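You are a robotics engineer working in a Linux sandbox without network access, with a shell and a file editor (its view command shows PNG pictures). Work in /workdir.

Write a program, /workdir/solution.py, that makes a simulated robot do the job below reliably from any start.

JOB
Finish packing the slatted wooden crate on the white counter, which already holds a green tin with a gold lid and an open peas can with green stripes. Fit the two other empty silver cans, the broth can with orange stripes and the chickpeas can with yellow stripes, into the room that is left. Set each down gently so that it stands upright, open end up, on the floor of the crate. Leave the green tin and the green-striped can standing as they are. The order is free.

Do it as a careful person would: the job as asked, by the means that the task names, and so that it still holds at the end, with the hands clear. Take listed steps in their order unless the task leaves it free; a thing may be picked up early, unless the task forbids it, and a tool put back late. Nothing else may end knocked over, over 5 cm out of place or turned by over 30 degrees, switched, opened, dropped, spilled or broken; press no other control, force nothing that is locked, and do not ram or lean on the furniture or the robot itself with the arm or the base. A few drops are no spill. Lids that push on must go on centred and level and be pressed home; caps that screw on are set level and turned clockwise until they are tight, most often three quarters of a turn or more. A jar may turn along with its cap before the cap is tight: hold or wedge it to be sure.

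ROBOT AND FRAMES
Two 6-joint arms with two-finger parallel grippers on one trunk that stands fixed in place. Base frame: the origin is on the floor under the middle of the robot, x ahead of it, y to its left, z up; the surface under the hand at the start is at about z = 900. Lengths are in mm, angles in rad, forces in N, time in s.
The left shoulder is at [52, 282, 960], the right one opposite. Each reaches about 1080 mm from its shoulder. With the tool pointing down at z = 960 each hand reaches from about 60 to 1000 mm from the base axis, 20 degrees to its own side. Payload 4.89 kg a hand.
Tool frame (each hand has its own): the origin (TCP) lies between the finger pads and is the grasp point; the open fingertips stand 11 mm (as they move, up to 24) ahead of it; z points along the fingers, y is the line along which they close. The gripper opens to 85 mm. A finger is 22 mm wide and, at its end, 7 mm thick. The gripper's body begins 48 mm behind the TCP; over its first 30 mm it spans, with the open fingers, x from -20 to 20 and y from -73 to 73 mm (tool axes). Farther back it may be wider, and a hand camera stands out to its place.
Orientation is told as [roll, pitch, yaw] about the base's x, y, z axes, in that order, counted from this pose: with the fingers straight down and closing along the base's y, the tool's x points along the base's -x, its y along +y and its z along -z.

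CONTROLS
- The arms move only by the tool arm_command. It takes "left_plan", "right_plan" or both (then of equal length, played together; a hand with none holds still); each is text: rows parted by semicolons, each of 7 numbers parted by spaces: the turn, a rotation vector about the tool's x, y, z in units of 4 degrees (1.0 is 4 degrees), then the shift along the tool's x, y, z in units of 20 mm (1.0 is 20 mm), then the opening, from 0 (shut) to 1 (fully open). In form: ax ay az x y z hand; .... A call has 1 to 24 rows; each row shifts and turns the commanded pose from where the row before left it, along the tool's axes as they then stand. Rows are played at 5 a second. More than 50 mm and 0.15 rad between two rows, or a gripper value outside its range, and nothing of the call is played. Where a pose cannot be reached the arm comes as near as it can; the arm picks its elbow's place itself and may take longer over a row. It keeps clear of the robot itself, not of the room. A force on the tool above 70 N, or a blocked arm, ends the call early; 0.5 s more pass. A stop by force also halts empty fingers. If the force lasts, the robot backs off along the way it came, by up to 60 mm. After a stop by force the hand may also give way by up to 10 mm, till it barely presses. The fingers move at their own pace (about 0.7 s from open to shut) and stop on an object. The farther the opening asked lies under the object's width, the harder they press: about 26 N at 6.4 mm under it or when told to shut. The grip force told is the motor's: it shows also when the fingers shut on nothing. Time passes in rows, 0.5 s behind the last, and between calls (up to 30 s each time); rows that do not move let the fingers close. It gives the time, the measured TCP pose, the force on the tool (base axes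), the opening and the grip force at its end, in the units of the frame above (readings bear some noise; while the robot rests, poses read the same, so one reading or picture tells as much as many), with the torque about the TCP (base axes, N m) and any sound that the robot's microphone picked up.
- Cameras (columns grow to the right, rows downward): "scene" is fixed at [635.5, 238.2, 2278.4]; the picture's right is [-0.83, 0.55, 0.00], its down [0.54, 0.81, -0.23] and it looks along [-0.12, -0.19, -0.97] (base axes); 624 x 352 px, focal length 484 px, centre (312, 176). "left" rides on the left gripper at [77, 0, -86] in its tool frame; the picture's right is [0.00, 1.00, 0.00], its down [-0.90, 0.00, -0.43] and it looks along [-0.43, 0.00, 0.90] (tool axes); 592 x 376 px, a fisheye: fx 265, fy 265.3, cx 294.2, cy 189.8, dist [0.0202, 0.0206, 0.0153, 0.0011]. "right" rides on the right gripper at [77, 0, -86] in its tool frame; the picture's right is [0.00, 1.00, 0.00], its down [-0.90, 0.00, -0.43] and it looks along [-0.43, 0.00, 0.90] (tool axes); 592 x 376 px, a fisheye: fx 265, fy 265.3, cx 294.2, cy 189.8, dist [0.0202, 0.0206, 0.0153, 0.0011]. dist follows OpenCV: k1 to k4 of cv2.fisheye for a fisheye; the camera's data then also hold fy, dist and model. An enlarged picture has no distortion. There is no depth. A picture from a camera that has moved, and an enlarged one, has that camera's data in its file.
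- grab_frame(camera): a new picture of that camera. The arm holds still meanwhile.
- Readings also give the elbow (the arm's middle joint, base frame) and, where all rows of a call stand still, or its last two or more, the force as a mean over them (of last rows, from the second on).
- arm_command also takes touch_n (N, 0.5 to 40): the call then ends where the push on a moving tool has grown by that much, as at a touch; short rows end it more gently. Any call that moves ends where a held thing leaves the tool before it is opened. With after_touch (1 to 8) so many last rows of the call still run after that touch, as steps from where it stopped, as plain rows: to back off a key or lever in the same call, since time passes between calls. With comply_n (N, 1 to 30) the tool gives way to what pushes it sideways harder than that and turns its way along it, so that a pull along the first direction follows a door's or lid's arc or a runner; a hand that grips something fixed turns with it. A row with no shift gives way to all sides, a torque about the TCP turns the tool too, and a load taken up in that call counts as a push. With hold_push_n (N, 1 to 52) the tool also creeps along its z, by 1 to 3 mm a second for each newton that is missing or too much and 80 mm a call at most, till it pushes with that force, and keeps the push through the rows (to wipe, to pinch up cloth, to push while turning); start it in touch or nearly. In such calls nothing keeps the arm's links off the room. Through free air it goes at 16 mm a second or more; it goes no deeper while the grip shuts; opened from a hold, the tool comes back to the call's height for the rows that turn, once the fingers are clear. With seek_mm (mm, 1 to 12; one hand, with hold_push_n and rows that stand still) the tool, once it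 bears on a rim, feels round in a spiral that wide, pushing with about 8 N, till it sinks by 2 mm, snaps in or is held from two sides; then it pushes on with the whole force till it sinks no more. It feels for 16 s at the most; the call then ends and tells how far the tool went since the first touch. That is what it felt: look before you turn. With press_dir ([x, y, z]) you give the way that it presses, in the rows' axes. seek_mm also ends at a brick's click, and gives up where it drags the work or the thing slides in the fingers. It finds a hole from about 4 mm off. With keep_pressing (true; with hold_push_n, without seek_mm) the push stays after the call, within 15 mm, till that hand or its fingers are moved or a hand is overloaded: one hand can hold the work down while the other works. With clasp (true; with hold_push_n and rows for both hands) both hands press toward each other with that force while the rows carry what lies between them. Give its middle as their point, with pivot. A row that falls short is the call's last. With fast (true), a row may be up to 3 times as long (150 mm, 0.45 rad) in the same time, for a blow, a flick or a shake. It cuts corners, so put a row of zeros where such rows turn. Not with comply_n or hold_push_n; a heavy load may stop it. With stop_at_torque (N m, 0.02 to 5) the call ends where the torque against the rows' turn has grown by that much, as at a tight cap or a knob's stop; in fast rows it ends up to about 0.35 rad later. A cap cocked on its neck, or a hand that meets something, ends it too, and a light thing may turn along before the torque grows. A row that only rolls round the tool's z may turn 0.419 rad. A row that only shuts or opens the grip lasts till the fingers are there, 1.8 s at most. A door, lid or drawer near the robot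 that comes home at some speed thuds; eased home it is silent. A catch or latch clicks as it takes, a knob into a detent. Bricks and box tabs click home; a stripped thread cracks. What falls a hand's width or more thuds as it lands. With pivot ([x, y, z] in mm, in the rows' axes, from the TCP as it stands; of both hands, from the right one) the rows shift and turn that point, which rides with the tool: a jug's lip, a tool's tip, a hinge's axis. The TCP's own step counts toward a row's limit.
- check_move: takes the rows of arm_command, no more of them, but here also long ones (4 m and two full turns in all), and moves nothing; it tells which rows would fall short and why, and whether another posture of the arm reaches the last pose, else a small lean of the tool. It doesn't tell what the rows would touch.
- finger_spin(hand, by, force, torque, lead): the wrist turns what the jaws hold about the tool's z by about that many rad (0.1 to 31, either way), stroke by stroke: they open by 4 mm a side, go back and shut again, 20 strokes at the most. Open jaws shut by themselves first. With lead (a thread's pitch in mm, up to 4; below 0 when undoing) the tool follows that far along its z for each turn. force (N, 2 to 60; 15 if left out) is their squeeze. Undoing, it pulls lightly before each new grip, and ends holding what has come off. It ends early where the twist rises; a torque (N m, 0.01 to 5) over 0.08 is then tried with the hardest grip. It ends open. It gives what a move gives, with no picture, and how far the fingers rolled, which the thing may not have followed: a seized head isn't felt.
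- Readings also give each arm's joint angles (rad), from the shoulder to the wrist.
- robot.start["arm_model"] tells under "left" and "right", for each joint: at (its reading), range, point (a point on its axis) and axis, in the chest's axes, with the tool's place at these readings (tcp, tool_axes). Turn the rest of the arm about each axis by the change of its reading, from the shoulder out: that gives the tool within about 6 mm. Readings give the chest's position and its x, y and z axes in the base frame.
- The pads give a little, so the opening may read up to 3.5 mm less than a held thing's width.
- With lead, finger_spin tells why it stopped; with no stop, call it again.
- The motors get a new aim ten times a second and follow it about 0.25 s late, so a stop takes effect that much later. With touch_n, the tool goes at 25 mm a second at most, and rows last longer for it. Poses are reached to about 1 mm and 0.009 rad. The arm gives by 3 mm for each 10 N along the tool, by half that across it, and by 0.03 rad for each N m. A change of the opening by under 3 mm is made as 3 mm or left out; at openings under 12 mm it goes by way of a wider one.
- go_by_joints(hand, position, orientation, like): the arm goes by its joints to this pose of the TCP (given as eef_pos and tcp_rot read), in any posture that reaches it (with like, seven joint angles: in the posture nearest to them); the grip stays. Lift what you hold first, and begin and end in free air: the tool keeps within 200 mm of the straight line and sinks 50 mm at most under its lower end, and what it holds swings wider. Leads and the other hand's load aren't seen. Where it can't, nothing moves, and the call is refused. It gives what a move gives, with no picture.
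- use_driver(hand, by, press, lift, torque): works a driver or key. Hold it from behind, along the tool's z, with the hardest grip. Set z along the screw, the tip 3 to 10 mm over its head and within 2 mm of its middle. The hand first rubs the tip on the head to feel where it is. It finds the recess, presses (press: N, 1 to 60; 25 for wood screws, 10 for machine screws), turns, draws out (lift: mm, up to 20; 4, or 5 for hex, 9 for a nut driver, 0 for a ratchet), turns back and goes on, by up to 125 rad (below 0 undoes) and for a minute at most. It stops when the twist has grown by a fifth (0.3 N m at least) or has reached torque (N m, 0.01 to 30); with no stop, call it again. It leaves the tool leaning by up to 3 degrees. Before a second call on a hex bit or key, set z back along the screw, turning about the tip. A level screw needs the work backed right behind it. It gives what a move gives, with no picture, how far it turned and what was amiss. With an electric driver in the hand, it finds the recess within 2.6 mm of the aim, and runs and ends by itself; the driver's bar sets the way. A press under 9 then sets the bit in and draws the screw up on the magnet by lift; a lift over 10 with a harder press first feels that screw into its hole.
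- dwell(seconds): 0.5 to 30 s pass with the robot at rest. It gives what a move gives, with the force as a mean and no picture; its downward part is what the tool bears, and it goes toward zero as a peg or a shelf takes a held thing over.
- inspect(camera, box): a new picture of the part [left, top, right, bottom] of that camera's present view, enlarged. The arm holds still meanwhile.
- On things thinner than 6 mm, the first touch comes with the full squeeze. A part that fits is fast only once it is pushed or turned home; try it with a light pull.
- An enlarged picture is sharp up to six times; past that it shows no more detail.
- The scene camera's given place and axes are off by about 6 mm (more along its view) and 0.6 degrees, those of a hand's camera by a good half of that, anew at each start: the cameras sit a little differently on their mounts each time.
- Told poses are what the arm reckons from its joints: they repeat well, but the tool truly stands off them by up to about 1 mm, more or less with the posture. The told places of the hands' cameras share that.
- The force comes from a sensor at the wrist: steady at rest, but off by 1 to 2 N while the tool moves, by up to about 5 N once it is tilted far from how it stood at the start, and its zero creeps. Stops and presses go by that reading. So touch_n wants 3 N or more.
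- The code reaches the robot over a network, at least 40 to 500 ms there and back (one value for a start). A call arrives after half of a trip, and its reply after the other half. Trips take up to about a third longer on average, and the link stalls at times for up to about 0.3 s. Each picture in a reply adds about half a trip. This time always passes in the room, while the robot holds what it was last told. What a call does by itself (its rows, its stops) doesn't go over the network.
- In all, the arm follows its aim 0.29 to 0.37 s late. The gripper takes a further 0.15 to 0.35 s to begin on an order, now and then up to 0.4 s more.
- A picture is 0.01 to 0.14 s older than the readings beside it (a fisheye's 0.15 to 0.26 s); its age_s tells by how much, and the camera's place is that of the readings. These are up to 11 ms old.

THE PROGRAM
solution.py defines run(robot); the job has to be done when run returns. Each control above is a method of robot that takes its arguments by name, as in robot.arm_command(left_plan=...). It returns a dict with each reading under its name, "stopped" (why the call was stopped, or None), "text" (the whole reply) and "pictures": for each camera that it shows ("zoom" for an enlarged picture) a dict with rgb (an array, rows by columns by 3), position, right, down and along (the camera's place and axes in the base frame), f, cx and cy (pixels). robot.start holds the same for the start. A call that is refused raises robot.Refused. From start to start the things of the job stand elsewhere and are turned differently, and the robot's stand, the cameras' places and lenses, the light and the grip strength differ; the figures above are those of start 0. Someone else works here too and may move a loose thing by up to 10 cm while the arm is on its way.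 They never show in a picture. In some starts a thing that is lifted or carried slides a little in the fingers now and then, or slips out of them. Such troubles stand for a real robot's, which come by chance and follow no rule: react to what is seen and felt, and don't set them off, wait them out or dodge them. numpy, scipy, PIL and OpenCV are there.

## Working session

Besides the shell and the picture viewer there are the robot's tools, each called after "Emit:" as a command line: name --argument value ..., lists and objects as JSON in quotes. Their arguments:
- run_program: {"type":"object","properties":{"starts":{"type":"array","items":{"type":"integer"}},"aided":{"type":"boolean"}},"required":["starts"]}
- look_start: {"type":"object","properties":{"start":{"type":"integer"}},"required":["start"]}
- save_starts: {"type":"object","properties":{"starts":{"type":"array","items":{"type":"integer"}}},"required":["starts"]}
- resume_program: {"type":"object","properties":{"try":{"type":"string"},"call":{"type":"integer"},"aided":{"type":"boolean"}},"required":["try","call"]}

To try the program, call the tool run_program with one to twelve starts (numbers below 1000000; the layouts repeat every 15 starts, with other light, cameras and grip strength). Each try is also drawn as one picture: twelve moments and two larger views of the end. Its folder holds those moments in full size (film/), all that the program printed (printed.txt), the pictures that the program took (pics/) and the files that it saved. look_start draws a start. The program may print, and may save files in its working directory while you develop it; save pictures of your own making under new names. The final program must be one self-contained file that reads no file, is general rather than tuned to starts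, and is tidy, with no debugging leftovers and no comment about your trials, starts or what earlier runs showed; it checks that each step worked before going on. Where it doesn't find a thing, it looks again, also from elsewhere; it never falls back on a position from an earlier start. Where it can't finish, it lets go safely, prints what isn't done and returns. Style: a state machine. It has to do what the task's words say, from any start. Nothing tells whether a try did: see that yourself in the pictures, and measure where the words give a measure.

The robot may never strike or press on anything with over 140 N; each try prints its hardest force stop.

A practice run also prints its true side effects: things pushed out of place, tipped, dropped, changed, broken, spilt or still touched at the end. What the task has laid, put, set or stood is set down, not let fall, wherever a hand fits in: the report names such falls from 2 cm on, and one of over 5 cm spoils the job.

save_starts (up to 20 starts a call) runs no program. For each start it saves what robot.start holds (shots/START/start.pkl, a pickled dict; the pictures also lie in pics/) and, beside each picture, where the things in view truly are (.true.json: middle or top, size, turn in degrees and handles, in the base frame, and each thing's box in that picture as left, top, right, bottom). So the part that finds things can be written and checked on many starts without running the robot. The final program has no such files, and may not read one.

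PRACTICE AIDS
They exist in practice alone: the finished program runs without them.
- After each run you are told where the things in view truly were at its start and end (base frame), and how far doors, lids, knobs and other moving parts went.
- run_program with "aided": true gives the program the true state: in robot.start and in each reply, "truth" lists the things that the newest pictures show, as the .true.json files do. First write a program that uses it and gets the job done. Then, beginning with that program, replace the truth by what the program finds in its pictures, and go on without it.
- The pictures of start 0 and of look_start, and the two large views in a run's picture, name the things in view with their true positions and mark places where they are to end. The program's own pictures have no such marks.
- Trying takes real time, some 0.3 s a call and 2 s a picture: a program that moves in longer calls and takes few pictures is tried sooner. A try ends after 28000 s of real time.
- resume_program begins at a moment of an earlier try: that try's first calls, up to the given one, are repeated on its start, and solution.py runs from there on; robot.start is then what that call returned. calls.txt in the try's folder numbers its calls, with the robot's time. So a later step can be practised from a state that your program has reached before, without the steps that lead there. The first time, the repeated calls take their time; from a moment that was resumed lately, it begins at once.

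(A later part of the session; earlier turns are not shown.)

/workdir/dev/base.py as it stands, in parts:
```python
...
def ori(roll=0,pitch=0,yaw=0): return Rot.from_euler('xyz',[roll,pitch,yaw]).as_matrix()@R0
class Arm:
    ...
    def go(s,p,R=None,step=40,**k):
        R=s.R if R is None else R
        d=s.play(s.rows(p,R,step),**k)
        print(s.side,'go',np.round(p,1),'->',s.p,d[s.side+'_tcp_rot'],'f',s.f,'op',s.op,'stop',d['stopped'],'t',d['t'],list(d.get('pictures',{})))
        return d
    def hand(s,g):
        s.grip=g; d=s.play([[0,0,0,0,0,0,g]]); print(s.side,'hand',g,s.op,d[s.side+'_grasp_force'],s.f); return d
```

Emit:
run_program --starts '[0,2,8,9,11,12]' --aided true

```text
start 0: the program ran to its end; ended at 56 s after 34 calls; force stops 0; side effects: none; picture: runs/004_start0/film.png
truly, at the start (base frame, mm): empty can middle [668.0, -305.0, 955.0], turned -47.0 degrees; crate top [660.0, 41.0, 912.0], turned -90.0 degrees; empty can middle [546.0, 343.0, 955.0], turned 47.0 degrees; empty can middle [610.0, 161.0, 967.0], turned -90.0 degrees; tea tin middle [705.0, 156.0, 969.0], turned -90.0 degrees; tin lid middle [705.0, 156.0, 1024.0], turned -90.0 degrees; slatted crate middle [660.0, 41.0, 970.0], turned -90.0 degrees
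truly, at the end (base frame, mm): empty can middle [660.0, -64.0, 967.0], turned -47.0 degrees; crate top [660.0, 41.0, 912.0], turned -90.0 degrees; empty can middle [660.0, 48.0, 967.0], turned 48.0 degrees; empty can middle [610.0, 161.0, 967.0], turned -90.0 degrees; tea tin middle [705.0, 156.0, 969.0], turned -90.0 degrees; tin lid middle [705.0, 156.0, 1024.0], turned -90.0 degrees; slatted crate middle [660.0, 41.0, 970.0], turned -90.0 degrees
truly, parts that move: tea drawer slides from 0 (shut) to 400 (open) mm: 0 at the start, 0 to 0 on the way, 0 at the end; grinder switch turns from -28 (shut) to 28 (open) degrees: -28 at the start, -28 to -28 on the way, -28 at the end; cutlery top drawer slides from 0 (shut) to 400 (open) mm: 0 at the start, 0 to 0 on the way, 0 at the end
200] -> [ 451.6  330.7 1200. ] [0.0, 0.002, -0.002] f [ 0.3 -0.7  0. ] op 85.2 stop None t 28.2 []
right go [ 668. -305. 1100.] -> [ 668.  -305.3 1099.5] [-0.003, -0.004, 1.571] f [-0.3  0.6 -0.3] op 85.2 stop None t 31.9 []
right go [ 668. -305. 1040.] -> [ 667.4 -304.7 1040.2] [0.004, 0.005, 1.571] f [ 0.1  0.2 -0.2] op 85.2 stop None t 33.1 []
right go [ 668. -305.  982.] -> [ 668.1 -304.7  982.1] [-0.002, -0.003, 1.571] f [0.1 0.1 0.2] op 85.2 stop None t 36.3 []
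right hand 0.0 72.5 26.0 [ 0.  -0.1  0.1]
right go [ 668. -305. 1145.] -> [ 668.7 -304.9 1144.8] [0.002, 0.005, 1.571] f [ 0.   0.1 -1.1] op 72.5 stop None t 40.9 []
[{'name': 'empty can', 'centre': [668.0, -305.0, 1118.0], 'size': [74.0, 74.0, 110.0], 'yaw': -47.0, 'tilt': 0, 'foot_top_z': [1062.0, 1173.0]}, {'name': 'empty can', 'centre': [660.0, 48.0, 967.0], 'size': [74.0, 74.0, 110.0], 'yaw': 48.0, 'tilt': 0, 'foot_top_z': [912.0, 1022.0]}, {'name': 'empty can', 'centre': [610.0, 161.0, 967.0], 'size': [74.0, 74.0, 110.0], 'yaw': -90.0, 'tilt': 0, 'foot_top_z': [912.0, 1022.0]}]
right go [ 660.  -64. 1145.] -> [ 660.3  -64.2 1145.3] [-0.002, 0.0, 1.569] f [ 0.  -0.2 -0.9] op 72.5 stop None t 44.3 []
[{'name': 'empty can', 'centre': [661.0, -65.0, 1118.0], 'size': [74.0, 74.0, 110.0], 'yaw': -47.0, 'tilt': 0, 'foot_top_z': [1063.0, 1174.0]}, {'name': 'empty can', 'centre': [660.0, 48.0, 967.0], 'size': [74.0, 74.0, 110.0], 'yaw': 48.0, 'tilt': 0, 'foot_top_z': [912.0, 1022.0]}, {'name': 'empty can', 'centre': [610.0, 161.0, 967.0], 'size': [74.0, 74.0, 110.0], 'yaw': -90.0, 'tilt': 0, 'foot_top_z': [912.0, 1022.0]}]
right go [ 660.  -64. 1030.] -> [ 659.7  -64.4 1030.4] [-0.004, 0.0, 1.569] f [ 0.   0.  -0.6] op 72.5 stop None t 46.4 []
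right go [660. -64. 985.] -> [659.6 -64.3 994.4] [0.004, -0.005, 1.569] f [-0.2  0.3  0.5] op 72.5 stop stopped in row 10 (right hand): the force on the tool changed by as much as was asked; the commanded pose now lies on the row's line, as far along as the tool got t 49.2 []
t: 49.2
left_eef_pos: [451.5, 330.8, 1200.1]
left_tcp_rot: [0.002, 0.003, -0.005]
left_force: [0.2, -0.5, -0.3]
left_wrist_torque: [0.07, -0.01, 0.0]
left_opening: 85.2
left_grasp_force: 0.0
left_join
right hand 1.0 85.2 0.0 [ 0.   0.3 -0.1]
right go [ 659.6  -64.3 1150. ] -> [ 659.   -63.8 1150.4] [0.002, 0.0, 1.569] f [ 0.1  0.4 -0.7] op 85.2 stop None t 52.0 []
right go [ 450 -330 1200] -> [ 450.2 -330.1 1198.7] [-0.001, -0.003, 0.002] f [ 0.4  0.3 -0.3] op 85.2 stop None t 55.6 []

start 2: the program ran to its end; ended at 54 s after 34 calls; force stops 0; side effects: none; picture: runs/004_start2/film.png
truly, at the start (base frame, mm): empty can middle [634.0, -310.0, 955.0], turned -40.0 degrees; crate top [596.0, -50.0, 912.0], turned -90.0 degrees; empty can middle [638.0, 298.0, 955.0], turned 105.0 degrees; empty can middle [546.0, 70.0, 967.0], turned -90.0 degrees; tea tin middle [641.0, 65.0, 969.0], turned -90.0 degrees; tin lid middle [641.0, 65.0, 1024.0], turned -90.0 degrees; slatted crate middle [596.0, -50.0, 970.0], turned -90.0 degrees; cutlery top drawer middle [674.0, -235.0, 754.0], slid to 0.0 (shut 0.0, open 400.0)
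truly, at the end (base frame, mm): empty can middle [596.0, -155.0, 967.0], turned -40.0 degrees; crate top [596.0, -50.0, 912.0], turned -90.0 degrees; empty can middle [596.0, -42.0, 967.0], turned 105.0 degrees; empty can middle [546.0, 70.0, 967.0], turned -90.0 degrees; tea tin middle [641.0, 65.0, 969.0], turned -90.0 degrees; tin lid middle [641.0, 65.0, 1024.0], turned -90.0 degrees; slatted crate middle [596.0, -50.0, 970.0], turned -90.0 degrees
truly, parts that move: cutlery top drawer slides from 0 (shut) to 400 (open) mm: 0 at the start, 0 to 0 on the way, 0 at the end; grinder switch turns from -28 (shut) to 28 (open) degrees: -28 at the start, -28 to -28 on the way, -28 at the end; tea drawer slides from 0 (shut) to 400 (open) mm: 0 at the start, 0 to 0 on the way, 0 at the end
 1200] -> [ 450.1  329.9 1201. ] [-0.002, 0.0, 0.002] f [-0.1  0.1 -0.1] op 85.2 stop None t 28.2 []
right go [ 634. -310. 1100.] -> [ 634.1 -310.3 1099. ] [0.006, 0.0, 1.569] f [ 0.1  0.2 -0.9] op 85.2 stop None t 31.7 []
right go [ 634. -310. 1040.] -> [ 633.3 -309.4 1039.8] [-0.007, -0.002, 1.567] f [-0.3 -0.4  0. ] op 85.2 stop None t 32.9 []
right go [ 634. -310.  982.] -> [ 634.3 -310.   982.3] [0.002, 0.002, 1.576] f [ 0.   0.6 -0.4] op 85.2 stop None t 36.1 []
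right hand 0.0 73.5 26.9 [-0.5  0.2  0. ]
right go [ 634. -310. 1145.] -> [ 633.8 -310.  1145.5] [0.0, 0.0, 1.568] f [ 0.3  0.3 -0.8] op 73.5 stop None t 40.6 []
[{'name': 'empty can', 'centre': [634.0, -310.0, 1118.0], 'size': [74.0, 74.0, 110.0], 'yaw': -41.0, 'tilt': 0, 'foot_top_z': [1063.0, 1174.0]}, {'name': 'empty can', 'centre': [596.0, -42.0, 967.0], 'size': [74.0, 74.0, 110.0], 'yaw': 105.0, 'tilt': 0, 'foot_top_z': [912.0, 1022.0]}, {'name': 'empty can', 'centre': [546.0, 70.0, 967.0], 'size': [74.0, 74.0, 110.0], 'yaw': -90.0, 'tilt': 0, 'foot_top_z': [912.0, 1022.0]}]
right go [ 596. -155. 1145.] -> [ 595.8 -154.7 1143.7] [0.0, 0.0, 1.568] f [-0.3 -0.2 -1. ] op 73.5 stop None t 43.1 []
[{'name': 'empty can', 'centre': [596.0, -155.0, 1117.0], 'size': [74.0, 74.0, 110.0], 'yaw': -41.0, 'tilt': 0, 'foot_top_z': [1061.0, 1172.0]}, {'name': 'empty can', 'centre': [596.0, -42.0, 967.0], 'size': [74.0, 74.0, 110.0], 'yaw': 105.0, 'tilt': 0, 'foot_top_z': [912.0, 1022.0]}, {'name': 'empty can', 'centre': [546.0, 70.0, 967.0], 'size': [74.0, 74.0, 110.0], 'yaw': -90.0, 'tilt': 0, 'foot_top_z': [912.0, 1022.0]}]
right go [ 596. -155. 1030.] -> [ 595.9 -155.3 1030.5] [-0.002, 0.0, 1.568] f [-0.1  0.1 -0.5] op 73.5 stop None t 45.1 []
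right go [ 596. -155.  985.] -> [ 596.1 -155.2  994.1] [0.0, 0.0, 1.576] f [ 0.5 -0.2  1. ] op 73.5 stop stopped in row 10 (right hand): the force on the tool changed by as much as was asked; the commanded pose now lies on the row's line, as far along as the tool got t 47.7 []
t: 47.7
left_eef_pos: [450.2, 330.1, 1201.1]
left_tcp_rot: [-0.002, 0.0, 0.002]
left_force: [0.1, 0.0, 0.0]
left_wrist_torque: [0.0, 0.03, 0.01]
left_opening: 85.2
left_grasp_force: 0.2
left_joint ang
right hand 1.0 85.2 0.0 [ 0.4  0.3 -0.2]
right go [ 596.1 -155.2 1150. ] -> [ 596.  -155.4 1150.2] [-0.003, -0.002, 1.567] f [ 0.   0.3 -0.9] op 85.2 stop None t 50.5 []
right go [ 450 -330 1200] -> [ 449.9 -330.3 1201. ] [-0.002, 0.0, -0.002] f [ 0.7  0.2 -0.2] op 85.2 stop None t 54.2 []

start 8: the program ran to its end; ended at 57 s after 34 calls; force stops 0; side effects: none; picture: runs/004_start8/film.png
truly, at the start (base frame, mm): empty can middle [639.0, -197.0, 955.0], turned -103.0 degrees; crate top [628.0, 50.0, 912.0], turned -90.0 degrees; empty can middle [566.0, 349.0, 955.0], turned -12.0 degrees; empty can middle [578.0, 170.0, 967.0], turned -90.0 degrees; tea tin middle [673.0, 165.0, 969.0], turned -90.0 degrees; tin lid middle [673.0, 165.0, 1024.0], turned -90.0 degrees; slatted crate middle [628.0, 50.0, 970.0], turned -90.0 degrees
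truly, at the end (base frame, mm): empty can middle [628.0, -54.0, 967.0], turned -101.0 degrees; crate top [628.0, 50.0, 912.0], turned -90.0 degrees; empty can middle [628.0, 58.0, 967.0], turned -18.0 degrees; empty can middle [578.0, 170.0, 967.0], turned -90.0 degrees; tea tin middle [673.0, 165.0, 969.0], turned -90.0 degrees; tin lid middle [673.0, 165.0, 1024.0], turned -90.0 degrees; slatted crate middle [628.0, 50.0, 970.0], turned -90.0 degrees
truly, parts that move: tea drawer slides from 0 (shut) to 400 (open) mm: 0 at the start, 0 to 0 on the way, 0 at the end; grinder switch turns from -28 (shut) to 28 (open) degrees: -28 at the start, -28 to -28 on the way, -28 at the end; cutlery top drawer slides from 0 (shut) to 400 (open) mm: 0 at the start, 0 to 0 on the way, 0 at the end
] -> [ 450.2  329.  1200.8] [0.003, 0.007, 0.002] f [ 0.1 -1.   0.1] op 85.1 stop None t 29.2 []
right go [ 639. -197. 1100.] -> [ 639.  -197.3 1099.9] [-0.002, -0.004, 1.571] f [-0.7  0.  -0.7] op 85.1 stop None t 32.9 []
right go [ 639. -197. 1040.] -> [ 638.7 -196.5 1040.4] [0.002, 0.005, 1.571] f [ 0.1  0.1 -0.4] op 85.1 stop None t 34.3 []
right go [ 639. -197.  982.] -> [ 639.2 -197.8  981.6] [0.004, -0.005, 1.571] f [-0.5  0.1  0.1] op 85.1 stop None t 37.7 []
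right hand 0.0 73.7 30.7 [-0.1  0.3  0.4]
right go [ 639. -197. 1145.] -> [ 638.9 -196.1 1144.3] [0.0, 0.005, 1.571] f [-0.2 -0.4 -0.9] op 73.7 stop None t 42.6 []
[{'name': 'empty can', 'centre': [639.0, -196.0, 1118.0], 'size': [74.0, 74.0, 110.0], 'yaw': -103.0, 'tilt': 1, 'foot_top_z': [1062.0, 1173.0]}, {'name': 'empty can', 'centre': [628.0, 58.0, 967.0], 'size': [74.0, 74.0, 110.0], 'yaw': -18.0, 'tilt': 0, 'foot_top_z': [912.0, 1022.0]}, {'name': 'empty can', 'centre': [578.0, 170.0, 967.0], 'size': [74.0, 74.0, 110.0], 'yaw': -90.0, 'tilt': 0, 'foot_top_z': [912.0, 1022.0]}]
right go [ 628.  -55. 1145.] -> [ 628.   -55.1 1145.6] [-0.008, -0.002, 1.569] f [ 0.2 -0.1 -0.1] op 73.7 stop None t 45.2 []
[{'name': 'empty can', 'centre': [628.0, -54.0, 1119.0], 'size': [74.0, 74.0, 110.0], 'yaw': -101.0, 'tilt': 1, 'foot_top_z': [1063.0, 1174.0]}, {'name': 'empty can', 'centre': [628.0, 58.0, 967.0], 'size': [74.0, 74.0, 110.0], 'yaw': -18.0, 'tilt': 0, 'foot_top_z': [912.0, 1022.0]}, {'name': 'empty can', 'centre': [578.0, 170.0, 967.0], 'size': [74.0, 74.0, 110.0], 'yaw': -90.0, 'tilt': 0, 'foot_top_z': [912.0, 1022.0]}]
right go [ 628.  -55. 1030.] -> [ 627.7  -55.4 1029.5] [0.006, 0.0, 1.569] f [-0.6 -0.1 -0.7] op 73.7 stop None t 47.4 []
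right go [628. -55. 985.] -> [627.5 -55.4 994. ] [-0.004, 0.0, 1.569] f [0.3 0.  1.2] op 73.7 stop stopped in row 9 (right hand): the force on the tool changed by as much as was asked; the commanded pose now lies on the row's line, as far along as the tool got t 49.9 []
t: 49.9
left_eef_pos: [450.1, 329.2, 1200.8]
left_tcp_rot: [0.002, 0.007, 0.002]
left_force: [0.0, -0.7, 0.0]
left_wrist_torque: [0.1, -0.02, 0.01]
left_opening: 85.1
left_grasp_force: 0.2
left_joint 
right hand 1.0 85.1 0.0 [-0.2 -0.2  0. ]
right go [ 627.5  -55.4 1150. ] -> [ 628.2  -55.1 1150.1] [0.002, -0.002, 1.569] f [ 0.  -0.1 -1.4] op 85.1 stop None t 53.1 []
right go [ 450 -330 1200] -> [ 450.2 -329.9 1200.3] [-0.002, 0.002, 0.003] f [ 0.5  0.  -0.5] op 85.1 stop None t 56.9 []

start 9: the program ran to its end; ended at 53 s after 34 calls; force stops 0; side effects: none; picture: runs/004_start9/film.png
truly, at the start (base frame, mm): empty can middle [654.0, -336.0, 955.0], turned 41.0 degrees; crate top [660.0, 8.0, 912.0], turned -90.0 degrees; empty can middle [491.0, 161.0, 955.0], turned -102.0 degrees; empty can middle [610.0, 128.0, 967.0], turned -90.0 degrees; tea tin middle [705.0, 123.0, 969.0], turned -90.0 degrees; tin lid middle [705.0, 123.0, 1024.0], turned -90.0 degrees; slatted crate middle [660.0, 8.0, 970.0], turned -90.0 degrees; cutlery top drawer middle [674.0, -235.0, 754.0], slid to 0.0 (shut 0.0, open 400.0)
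truly, at the end (base frame, mm): empty can middle [660.0, -97.0, 967.0], turned 41.0 degrees; crate top [660.0, 8.0, 912.0], turned -90.0 degrees; empty can middle [660.0, 16.0, 967.0], turned 167.0 degrees; empty can middle [610.0, 128.0, 967.0], turned -90.0 degrees; tea tin middle [705.0, 123.0, 969.0], turned -90.0 degrees; tin lid middle [705.0, 123.0, 1024.0], turned -90.0 degrees
truly, parts that move: cutlery top drawer slides from 0 (shut) to 400 (open) mm: 0 at the start, 0 to 0 on the way, 0 at the end; tea drawer slides from 0 (shut) to 400 (open) mm: 0 at the start, 0 to 0 on the way, 0 at the end
left go [ 450  330 1200] -> [ 449.   329.1 1200.2] [-0.002, -0.008, 0.003] f [ 0.9 -0.3  0.5] op 84.8 stop None t 25.1 []
right go [ 654. -336. 1100.] -> [ 654.6 -335.7 1099.1] [0.0, 0.0, 1.568] f [ 0.3  0.5 -0.5] op 85.3 stop None t 28.8 []
right go [ 654. -336. 1040.] -> [ 653.9 -336.  1040.8] [0.002, 0.0, 1.569] f [0.  0.  0.4] op 85.3 stop None t 30.1 []
right go [ 654. -336.  982.] -> [ 654.  -335.6  981.9] [0.0, 0.0, 1.569] f [ 0.3 -0.1 -0.9] op 85.3 stop None t 33.3 []
right hand 0.0 73.6 43.0 [ 0.7 -0.3  0.9]
right go [ 654. -336. 1145.] -> [ 652.8 -336.1 1144.9] [-0.002, 0.0, 1.571] f [-0.3 -0.8 -0.7] op 73.6 stop None t 38.1 []
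[{'name': 'empty can', 'centre': [653.0, -336.0, 1118.0], 'size': [74.0, 74.0, 110.0], 'yaw': 41.0, 'tilt': 0, 'foot_top_z': [1063.0, 1173.0]}, {'name': 'empty can', 'centre': [660.0, 16.0, 967.0], 'size': [74.0, 74.0, 110.0], 'yaw': 167.0, 'tilt': 0, 'foot_top_z': [912.0, 1022.0]}, {'name': 'empty can', 'centre': [610.0, 128.0, 967.0], 'size': [74.0, 74.0, 110.0], 'yaw': -90.0, 'tilt': 0, 'foot_top_z': [912.0, 1022.0]}]
right go [ 660.  -97. 1145.] -> [ 659.6  -96.9 1145. ] [-0.002, 0.0, 1.571] f [ 0.1 -0.3 -0.4] op 73.6 stop None t 41.4 []
[{'name': 'empty can', 'centre': [660.0, -97.0, 1118.0], 'size': [74.0, 74.0, 110.0], 'yaw': 41.0, 'tilt': 0, 'foot_top_z': [1062.0, 1173.0]}, {'name': 'empty can', 'centre': [660.0, 16.0, 967.0], 'size': [74.0, 74.0, 110.0], 'yaw': 167.0, 'tilt': 0, 'foot_top_z': [912.0, 1022.0]}, {'name': 'empty can', 'centre': [610.0, 128.0, 967.0], 'size': [74.0, 74.0, 110.0], 'yaw': -90.0, 'tilt': 0, 'foot_top_z': [912.0, 1022.0]}]
right go [ 660.  -97. 1030.] -> [ 660.1  -96.6 1030.2] [-0.002, 0.0, 1.571] f [0.1 1.2 0. ] op 73.6 stop None t 43.4 []
right go [660. -97. 985.] -> [660.4 -96.7 994.3] [-0.002, 0.0, 1.571] f [-0.8 -0.1  0.4] op 73.6 stop stopped in row 10 (right hand): the force on the tool changed by as much as was asked; the commanded pose now lies on the row's line, as far along as the tool got t 46.2 []
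t: 46.2
left_eef_pos: [449.0, 328.9, 1199.4]
left_tcp_rot: [0.002, -0.004, 0.004]
left_force: [1.1, 0.0, 0.2]
left_wrist_torque: [0.01, 0.13, 0.01]
left_opening: 84.8
left_grasp_force: 0.1
left_joint 
right hand 1.0 85.3 0.1 [-0.9 -0.1 -0.1]
right go [ 660.4  -96.7 1150. ] -> [ 660.4  -97.5 1149.9] [-0.002, 0.0, 1.571] f [ 0.  -0.2 -0.2] op 85.3 stop None t 49.0 []
right go [ 450 -330 1200] -> [ 449.9 -328.9 1201.9] [0.002, 0.005, -0.005] f [0.7 0.  0.4] op 85.3 stop None t 52.7 []

start 11: the program ran to its end; ended at 54 s after 34 calls; force stops 0; side effects: none; picture: runs/004_start11/film.png
truly, at the start (base frame, mm): empty can middle [728.0, -221.0, 955.0], turned -17.0 degrees; crate top [660.0, 47.0, 912.0], turned -90.0 degrees; empty can middle [598.0, 315.0, 955.0], turned -90.0 degrees; empty can middle [610.0, 167.0, 967.0], turned -90.0 degrees; tea tin middle [705.0, 162.0, 969.0], turned -90.0 degrees; tin lid middle [705.0, 162.0, 1024.0], turned -90.0 degrees; slatted crate middle [660.0, 47.0, 970.0], turned -90.0 degrees; tea drawer middle [673.0, 315.0, 754.0], slid to 0.0 (shut 0.0, open 400.0)
truly, at the end (base frame, mm): empty can middle [660.0, -58.0, 967.0], turned -17.0 degrees; crate top [660.0, 47.0, 912.0], turned -90.0 degrees; empty can middle [660.0, 56.0, 967.0], turned -90.0 degrees; empty can middle [610.0, 167.0, 967.0], turned -90.0 degrees; tea tin middle [705.0, 162.0, 969.0], turned -90.0 degrees; tin lid middle [705.0, 162.0, 1024.0], turned -90.0 degrees; slatted crate middle [660.0, 47.0, 970.0], turned -90.0 degrees
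truly, parts that move: tea drawer slides from 0 (shut) to 400 (open) mm: 0 at the start, 0 to 0 on the way, 0 at the end; grinder switch turns from -28 (shut) to 28 (open) degrees: -28 at the start, -28 to -28 on the way, -28 at the end; cutlery top drawer slides from 0 (shut) to 400 (open) mm: 0 at the start, 0 to 0 on the way, 0 at the end; left cafe curtain slides from 0 (shut) to 300 (open) mm: 0 at the start, 0 to 0 on the way, 0 at the end
330 1200] -> [ 450.6  329.8 1199.8] [0.002, 0.006, 0.004] f [-0.2  0.2 -0.6] op 85.2 stop None t 27.2 []
right go [ 728. -221. 1100.] -> [ 728.6 -221.2 1099.5] [0.0, 0.001, 1.568] f [0.3 0.  0.6] op 85.2 stop None t 30.8 []
right go [ 728. -221. 1040.] -> [ 727.2 -221.4 1040.1] [0.0, 0.002, 1.569] f [0.  0.6 0.4] op 85.2 stop None t 32.0 []
right go [ 728. -221.  982.] -> [ 728.  -220.4  981.8] [0.002, 0.002, 1.569] f [-0.2  0.2 -0.1] op 85.2 stop None t 35.2 []
right hand 0.0 70.4 28.6 [ 0.  -0.1  0.4]
right go [ 728. -221. 1145.] -> [ 727.8 -221.6 1144.1] [0.002, 0.002, 1.574] f [ 0.   0.1 -0.7] op 70.4 stop None t 39.8 []
[{'name': 'empty can', 'centre': [728.0, -222.0, 1117.0], 'size': [74.0, 74.0, 110.0], 'yaw': -17.0, 'tilt': 0, 'foot_top_z': [1062.0, 1172.0]}, {'name': 'empty can', 'centre': [660.0, 56.0, 967.0], 'size': [74.0, 74.0, 110.0], 'yaw': -90.0, 'tilt': 0, 'foot_top_z': [912.0, 1022.0]}, {'name': 'empty can', 'centre': [610.0, 167.0, 967.0], 'size': [74.0, 74.0, 110.0], 'yaw': -90.0, 'tilt': 0, 'foot_top_z': [912.0, 1022.0]}]
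right go [ 660.  -58. 1145.] -> [ 661.4  -58.  1145.8] [0.002, -0.006, 1.566] f [ 0.   0.1 -0.6] op 70.4 stop None t 42.5 []
[{'name': 'empty can', 'centre': [661.0, -58.0, 1119.0], 'size': [74.0, 74.0, 110.0], 'yaw': -18.0, 'tilt': 1, 'foot_top_z': [1064.0, 1174.0]}, {'name': 'empty can', 'centre': [660.0, 56.0, 967.0], 'size': [74.0, 74.0, 110.0], 'yaw': -90.0, 'tilt': 0, 'foot_top_z': [912.0, 1022.0]}, {'name': 'empty can', 'centre': [610.0, 167.0, 967.0], 'size': [74.0, 74.0, 110.0], 'yaw': -90.0, 'tilt': 0, 'foot_top_z': [912.0, 1022.0]}]
right go [ 660.  -58. 1030.] -> [ 660.7  -57.8 1029.8] [-0.004, 0.004, 1.566] f [-0.3  0.3  0.1] op 70.4 stop None t 44.6 []
right go [660. -58. 985.] -> [659.8 -57.6 993.7] [-0.002, -0.004, 1.574] f [0.2 0.6 0.5] op 70.4 stop stopped in row 9 (right hand): the force on the tool changed by as much as was asked; the commanded pose now lies on the row's line, as far along as the tool got t 47.1 []
t: 47.1
left_eef_pos: [450.9, 329.4, 1200.1]
left_tcp_rot: [0.003, 0.007, 0.0]
left_force: [-0.4, 0.3, -0.3]
left_wrist_torque: [-0.06, -0.07, 0.0]
left_opening: 85.2
left_grasp_force: 0.1
left_joint 
right hand 1.0 85.2 0.1 [-0.1  0.3  0.5]
right go [ 659.8  -57.6 1150. ] -> [ 660.2  -57.8 1150.6] [0.002, 0.004, 1.566] f [ 0.3  0.4 -0.1] op 85.2 stop None t 49.9 []
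right go [ 450 -330 1200] -> [ 449.8 -330.2 1199. ] [0.002, -0.002, -0.003] f [-0.2  0.5  0. ] op 85.2 stop None t 53.6 []

start 12: the program ran to its end; ended at 61 s after 34 calls; force stops 0; side effects: none; picture: runs/004_start12/film.png
truly, at the start (base frame, mm): empty can middle [648.0, -286.0, 955.0], turned 47.0 degrees; crate top [616.0, 50.0, 912.0], turned -90.0 degrees; empty can middle [516.0, 372.0, 955.0], turned -178.0 degrees; empty can middle [566.0, 170.0, 967.0], turned -90.0 degrees; tea tin middle [661.0, 165.0, 969.0], turned -90.0 degrees; tin lid middle [661.0, 165.0, 1024.0], turned -90.0 degrees; slatted crate middle [616.0, 50.0, 970.0], turned -90.0 degrees; cutlery top drawer middle [674.0, -135.0, 754.0], slid to 0.0 (shut 0.0, open 400.0)
truly, at the end (base frame, mm): empty can middle [617.0, -54.0, 967.0], turned 54.0 degrees; crate top [616.0, 50.0, 912.0], turned -90.0 degrees; empty can middle [614.0, 57.0, 967.0], turned -179.0 degrees; empty can middle [566.0, 170.0, 967.0], turned -90.0 degrees; tea tin middle [661.0, 165.0, 969.0], turned -90.0 degrees; tin lid middle [661.0, 165.0, 1024.0], turned -90.0 degrees; slatted crate middle [616.0, 50.0, 970.0], turned -90.0 degrees
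truly, parts that move: cutlery top drawer slides from 0 (shut) to 400 (open) mm: 0 at the start, 0 to 0 on the way, 0 at the end; tea drawer slides from 0 (shut) to 400 (open) mm: 0 at the start, 0 to 0 on the way, 0 at the end; grinder switch turns from -28 (shut) to 28 (open) degrees: -28 at the start, -28 to -28 on the way, -28 at the end
 1200] -> [ 449.6  330.9 1198.8] [-0.01, -0.005, 0.0] f [ 0.7 -0.1 -0.2] op 85.1 stop None t 31.3 []
right go [ 648. -286. 1100.] -> [ 648.  -285.9 1100.2] [-0.003, -0.005, 1.571] f [ 0.3  0.4 -0.1] op 85.1 stop None t 35.0 []
right go [ 648. -286. 1040.] -> [ 647.5 -285.9 1040.3] [0.005, 0.002, 1.569] f [ 0.1  0.  -0.1] op 85.1 stop None t 36.7 []
right go [ 648. -286.  982.] -> [ 647.9 -285.8  981.9] [-0.002, 0.005, 1.569] f [0.  0.1 0.2] op 85.1 stop None t 40.3 []
right hand 0.0 72.3 38.4 [-0.4  0.2  0.4]
right go [ 648. -286. 1145.] -> [ 648.  -287.1 1145.1] [0.0, -0.004, 1.569] f [ 0.   0.7 -0.8] op 72.3 stop None t 45.5 []
[{'name': 'empty can', 'centre': [649.0, -287.0, 1118.0], 'size': [74.0, 74.0, 110.0], 'yaw': 47.0, 'tilt': 0, 'foot_top_z': [1062.0, 1173.0]}, {'name': 'empty can', 'centre': [614.0, 57.0, 967.0], 'size': [74.0, 74.0, 110.0], 'yaw': -179.0, 'tilt': 0, 'foot_top_z': [912.0, 1022.0]}, {'name': 'empty can', 'centre': [566.0, 170.0, 967.0], 'size': [74.0, 74.0, 110.0], 'yaw': -90.0, 'tilt': 0, 'foot_top_z': [912.0, 1022.0]}]
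right go [ 616.  -55. 1145.] -> [ 615.   -54.9 1145. ] [-0.002, 0.0, 1.569] f [ 0.1  0.2 -0.9] op 70.3 stop None t 49.1 []
[{'name': 'empty can', 'centre': [616.0, -57.0, 1117.0], 'size': [74.0, 74.0, 110.0], 'yaw': 54.0, 'tilt': 1, 'foot_top_z': [1061.0, 1173.0]}, {'name': 'empty can', 'centre': [614.0, 57.0, 967.0], 'size': [74.0, 74.0, 110.0], 'yaw': -179.0, 'tilt': 0, 'foot_top_z': [912.0, 1022.0]}, {'name': 'empty can', 'centre': [566.0, 170.0, 967.0], 'size': [74.0, 74.0, 110.0], 'yaw': -90.0, 'tilt': 0, 'foot_top_z': [912.0, 1022.0]}]
right go [ 616.  -55. 1030.] -> [ 616.1  -55.1 1029.5] [-0.002, 0.0, 1.569] f [-0.2  0.1 -0.1] op 70.3 stop None t 51.6 []
right go [616. -55. 985.] -> [615.8 -54.8 999.3] [-0.002, 0.0, 1.569] f [ 0.1  0.1 -0.2] op 70.3 stop stopped in row 8 (right hand): the force on the tool changed by as much as was asked; the commanded pose now lies on the row's line, as far along as the tool got t 54.0 []
t: 54.0
left_eef_pos: [450.0, 330.6, 1198.8]
left_tcp_rot: [-0.009, -0.003, -0.002]
left_force: [0.0, 0.4, 0.4]
left_wrist_torque: [-0.06, -0.01, 0.0]
left_opening: 85.1
left_grasp_force: 0.1
left_joi
right hand 1.0 85.1 0.1 [0.  0.1 0. ]
right go [ 616.   -55.8 1150. ] -> [ 616.9  -56.1 1150.6] [0.004, -0.004, 1.578] f [ 0.1  0.4 -0.3] op 85.1 stop None t 57.2 []
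right go [ 450 -330 1200] -> [ 448.6 -328.7 1201.4] [-0.006, -0.004, -0.005] f [ 0.1 -0.1 -0.3] op 85.1 stop None t 61.3 []
```

```bash
cd /workdir; grep -l -E "MOVED|LOST" runs/004_*/printed.txt; grep -h -E "985\.|hand 0.0" runs/004_*/printed.txt | cut -c1-110; cat > dev/mont.py <<'EOF'
import sys,glob
from PIL import Image, ImageDraw
def mont(fs,out='t.png',cols=3,scale=1.0):
    w,h=int(624*scale),int(376*scale)
    m=Image.new('RGB',(w*cols,h*((len(fs)+cols-1)//cols)))
    for i,f in enumerate(fs):
        im=Image.open(f).convert('RGB'); im.thumbnail((w,h)); ImageDraw.Draw(im).text((2,2),f.replace('runs/','').replace('/pics',''),fill=(0,255,255)); m.paste(im,((i%cols)*w,(i//cols)*h))
    m.save(out)
if __name__=='__main__':
    fs=[f for a in sys.argv[3:] for f in sorted(glob.glob(a))]
    mont(fs,cols=int(sys.argv[1]),scale=float(sys.argv[2]))
EOF
python3 dev/mont.py 3 0.8 'runs/004_start12/pics/0[0-9][1-9]_*.png' 'runs/004_start12/pics/0[1-9]0_*.png'
```

```text
left hand 0.0 72.5 25.3 [0.  0.4 3.4]
left go [660.  49. 985.] -> [659.6  48.8 994.6] [0.004, -0.003, -1.569] f [-0.3 -0.8  0.1] op 72.5 stop stoppe
right hand 0.0 72.5 26.0 [ 0.  -0.1  0.1]
right go [660. -64. 985.] -> [659.6 -64.3 994.4] [0.004, -0.005, 1.569] f [-0.2  0.3  0.5] op 72.5 stop stoppe
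left hand 0.0 70.4 28.3 [-0.6  0.6  0.1]
left go [660.  55. 985.] -> [ 660.4   55.6 1004. ] [0.004, 0.005, -1.573] f [0.1 0.3 1. ] op 70.4 stop stopped
right hand 0.0 70.4 28.6 [ 0.  -0.1  0.4]
right go [660. -58. 985.] -> [659.8 -57.6 993.7] [-0.002, -0.004, 1.574] f [0.2 0.6 0.5] op 70.4 stop stopped 
left hand 0.0 73.9 37.9 [0.2 0.3 0.5]
left go [616.  58. 985.] -> [615.4  58.4 994. ] [-0.002, -0.004, -1.576] f [ 0.4 -0.3  1.6] op 73.9 stop stopp
right hand 0.0 72.3 38.4 [-0.4  0.2  0.4]
right go [616. -55. 985.] -> [615.8 -54.8 999.3] [-0.002, 0.0, 1.569] f [ 0.1  0.1 -0.2] op 70.3 stop stopped 
left hand 0.0 74.0 26.3 [-0.2  0.4  0.8]
left go [596. -42. 985.] -> [596.  -42.1 993.9] [-0.002, 0.0, -1.564] f [-0.3  0.2  1.9] op 74.0 stop stopped 
right hand 0.0 73.5 26.9 [-0.5  0.2  0. ]
right go [ 596. -155.  985.] -> [ 596.1 -155.2  994.1] [0.0, 0.0, 1.576] f [ 0.5 -0.2  1. ] op 73.5 stop stopp
left hand 0.0 72.4 30.1 [ 0.  -0.4  0.3]
left go [628.  58. 985.] -> [628.   57.8 995.4] [0.002, -0.003, -1.573] f [ 0.2 -0.3  0.2] op 70.4 stop stoppe
right hand 0.0 73.7 30.7 [-0.1  0.3  0.4]
right go [628. -55. 985.] -> [627.5 -55.4 994. ] [-0.004, 0.0, 1.569] f [0.3 0.  1.2] op 73.7 stop stopped in 
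left hand 0.0 72.0 41.8 [-0.3  0.   4.5]
left go [660.  16. 985.] -> [660.1  16.4 994.7] [0.0, -0.002, -1.571] f [ 0.5 -0.3  1. ] op 72.0 stop stopped 
right hand 0.0 73.6 43.0 [ 0.7 -0.3  0.9]
right go [660. -97. 985.] -> [660.4 -96.7 994.3] [-0.002, 0.0, 1.571] f [-0.8 -0.1  0.4] op 73.6 stop stopped 
```

View /workdir/t.png

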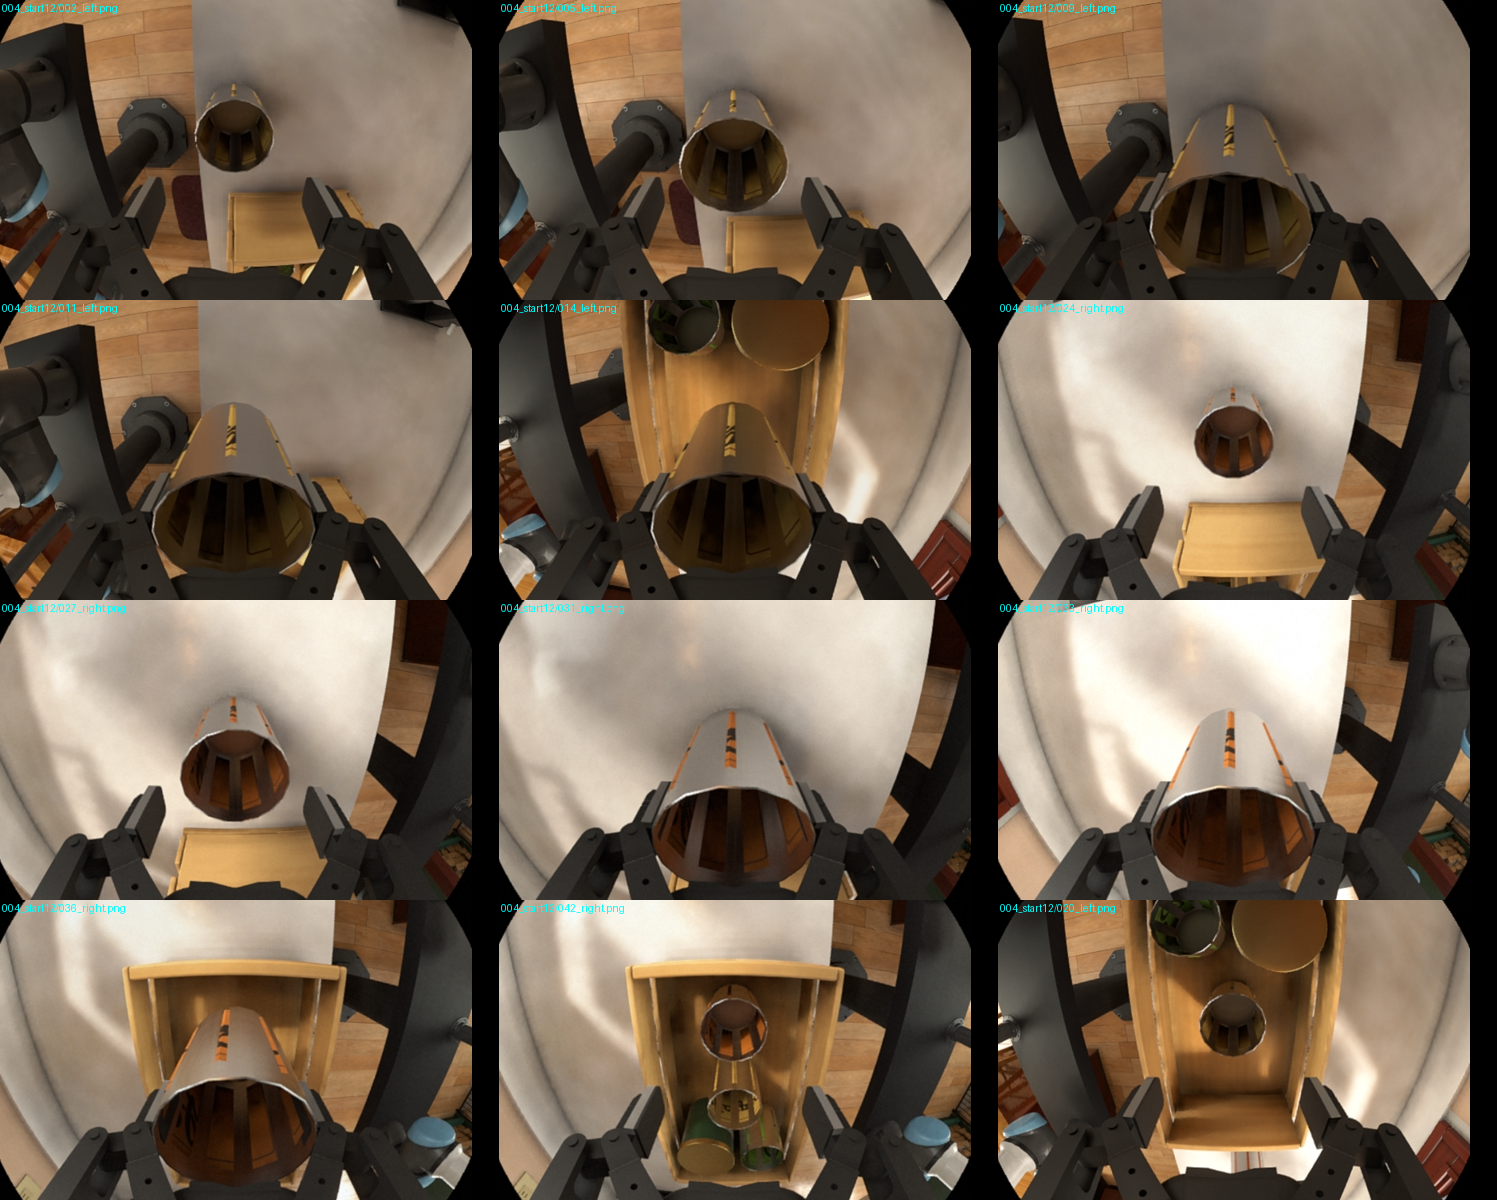

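```bash
cd /workdir
cat dev/base.py | sed 's/print(s.side/log(s.side/' > solution.py; cat >> solution.py <<'EOF'
LOG=open('log.txt','w')
def log(*a): print(*a,file=LOG,flush=True)
N=[0]
def snap(robot,cam,tag):
    d=robot.grab_frame(camera=cam); N[0]+=1
    pickle.dump(dict(pic=d['pictures'][cam],truth=d.get('truth'),cam=cam,tag=tag),open('snap_%02d_%s.pkl'%(N[0],tag),'wb')); return d
def cans(d):
    return [t for t in d['truth'] if t['name']=='empty can']
def run(robot):
    T=robot.start['truth']
    crate=[t for t in T if t['name'] in('crate',)][0]['top']
    cs=sorted([t['centre'] for t in T if t['name']=='empty can' and t['centre'][2]<960],key=lambda c:c[1])
    cs=[cs[0],cs[-1]]
    for side,c,dy in(('left',cs[1],8),('right',cs[0],-105)):
        A=Arm(robot,side); home=A.p.copy()
        yaw=(-1.57 if side=='left' else 1.57)
        if c[0]<crate[0]-140: yaw=0
        R=ori(0,0,yaw)
        for k in range(3):
            A.go([c[0],c[1],1075],R)
            d=snap(robot,side,'hover')
            t=min(cans(d),key=lambda t:np.hypot(t['centre'][0]-c[0],t['centre'][1]-c[1]))['centre']
            moved=np.hypot(t[0]-c[0],t[1]-c[1])>2
            if not moved: break
            print(side,'MOVED',c,t); c=t
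        d=A.go([c[0],c[1],982],R,step=10,touch_n=5)
        if d['stopped']: print(side,'touch on way down',A.p)
        A.hand(0.0)
        d=A.go([c[0],c[1],1145],R,step=20)
        if d['stopped']: print(side,'lift',d['stopped'],A.p,A.op,d['text'][-150:])
        d=snap(robot,side,'held'); log(cans(d))
        R=ori(0,0,-1.57 if side=='left' else 1.57)
        if A.op>60:
            d=A.go([crate[0],crate[1]+dy,1145],R,step=20)
            if d['stopped']: print(side,'carry',d['stopped'],A.p,A.op,d['text'][-150:])
            d=snap(robot,side,'held'); log(cans(d))
        if A.op>60:
            d=A.go([crate[0],crate[1]+dy,1030],R,step=20)
            if d['stopped']: print(side,'lower',d['stopped'],A.p,A.op,d['text'][-150:])
        if A.op>60:
            d=A.go([crate[0],crate[1]+dy,985],R,step=5,touch_n=4); print(side,'set at',A.p[2],A.op)
            A.hand(1.0)
        else:
            print('LOST'); robot.dwell(seconds=2); d=snap(robot,'scene','lost'); print([(t['centre'],t['tilt']) for t in cans(d)]); A.hand(1.0)
        A.go([A.p[0],A.p[1],1150],R); snap(robot,side,'placed')
        A.go([450,330 if side=='left' else -330,1200],ori())
EOF
```

```text
(no output)
```

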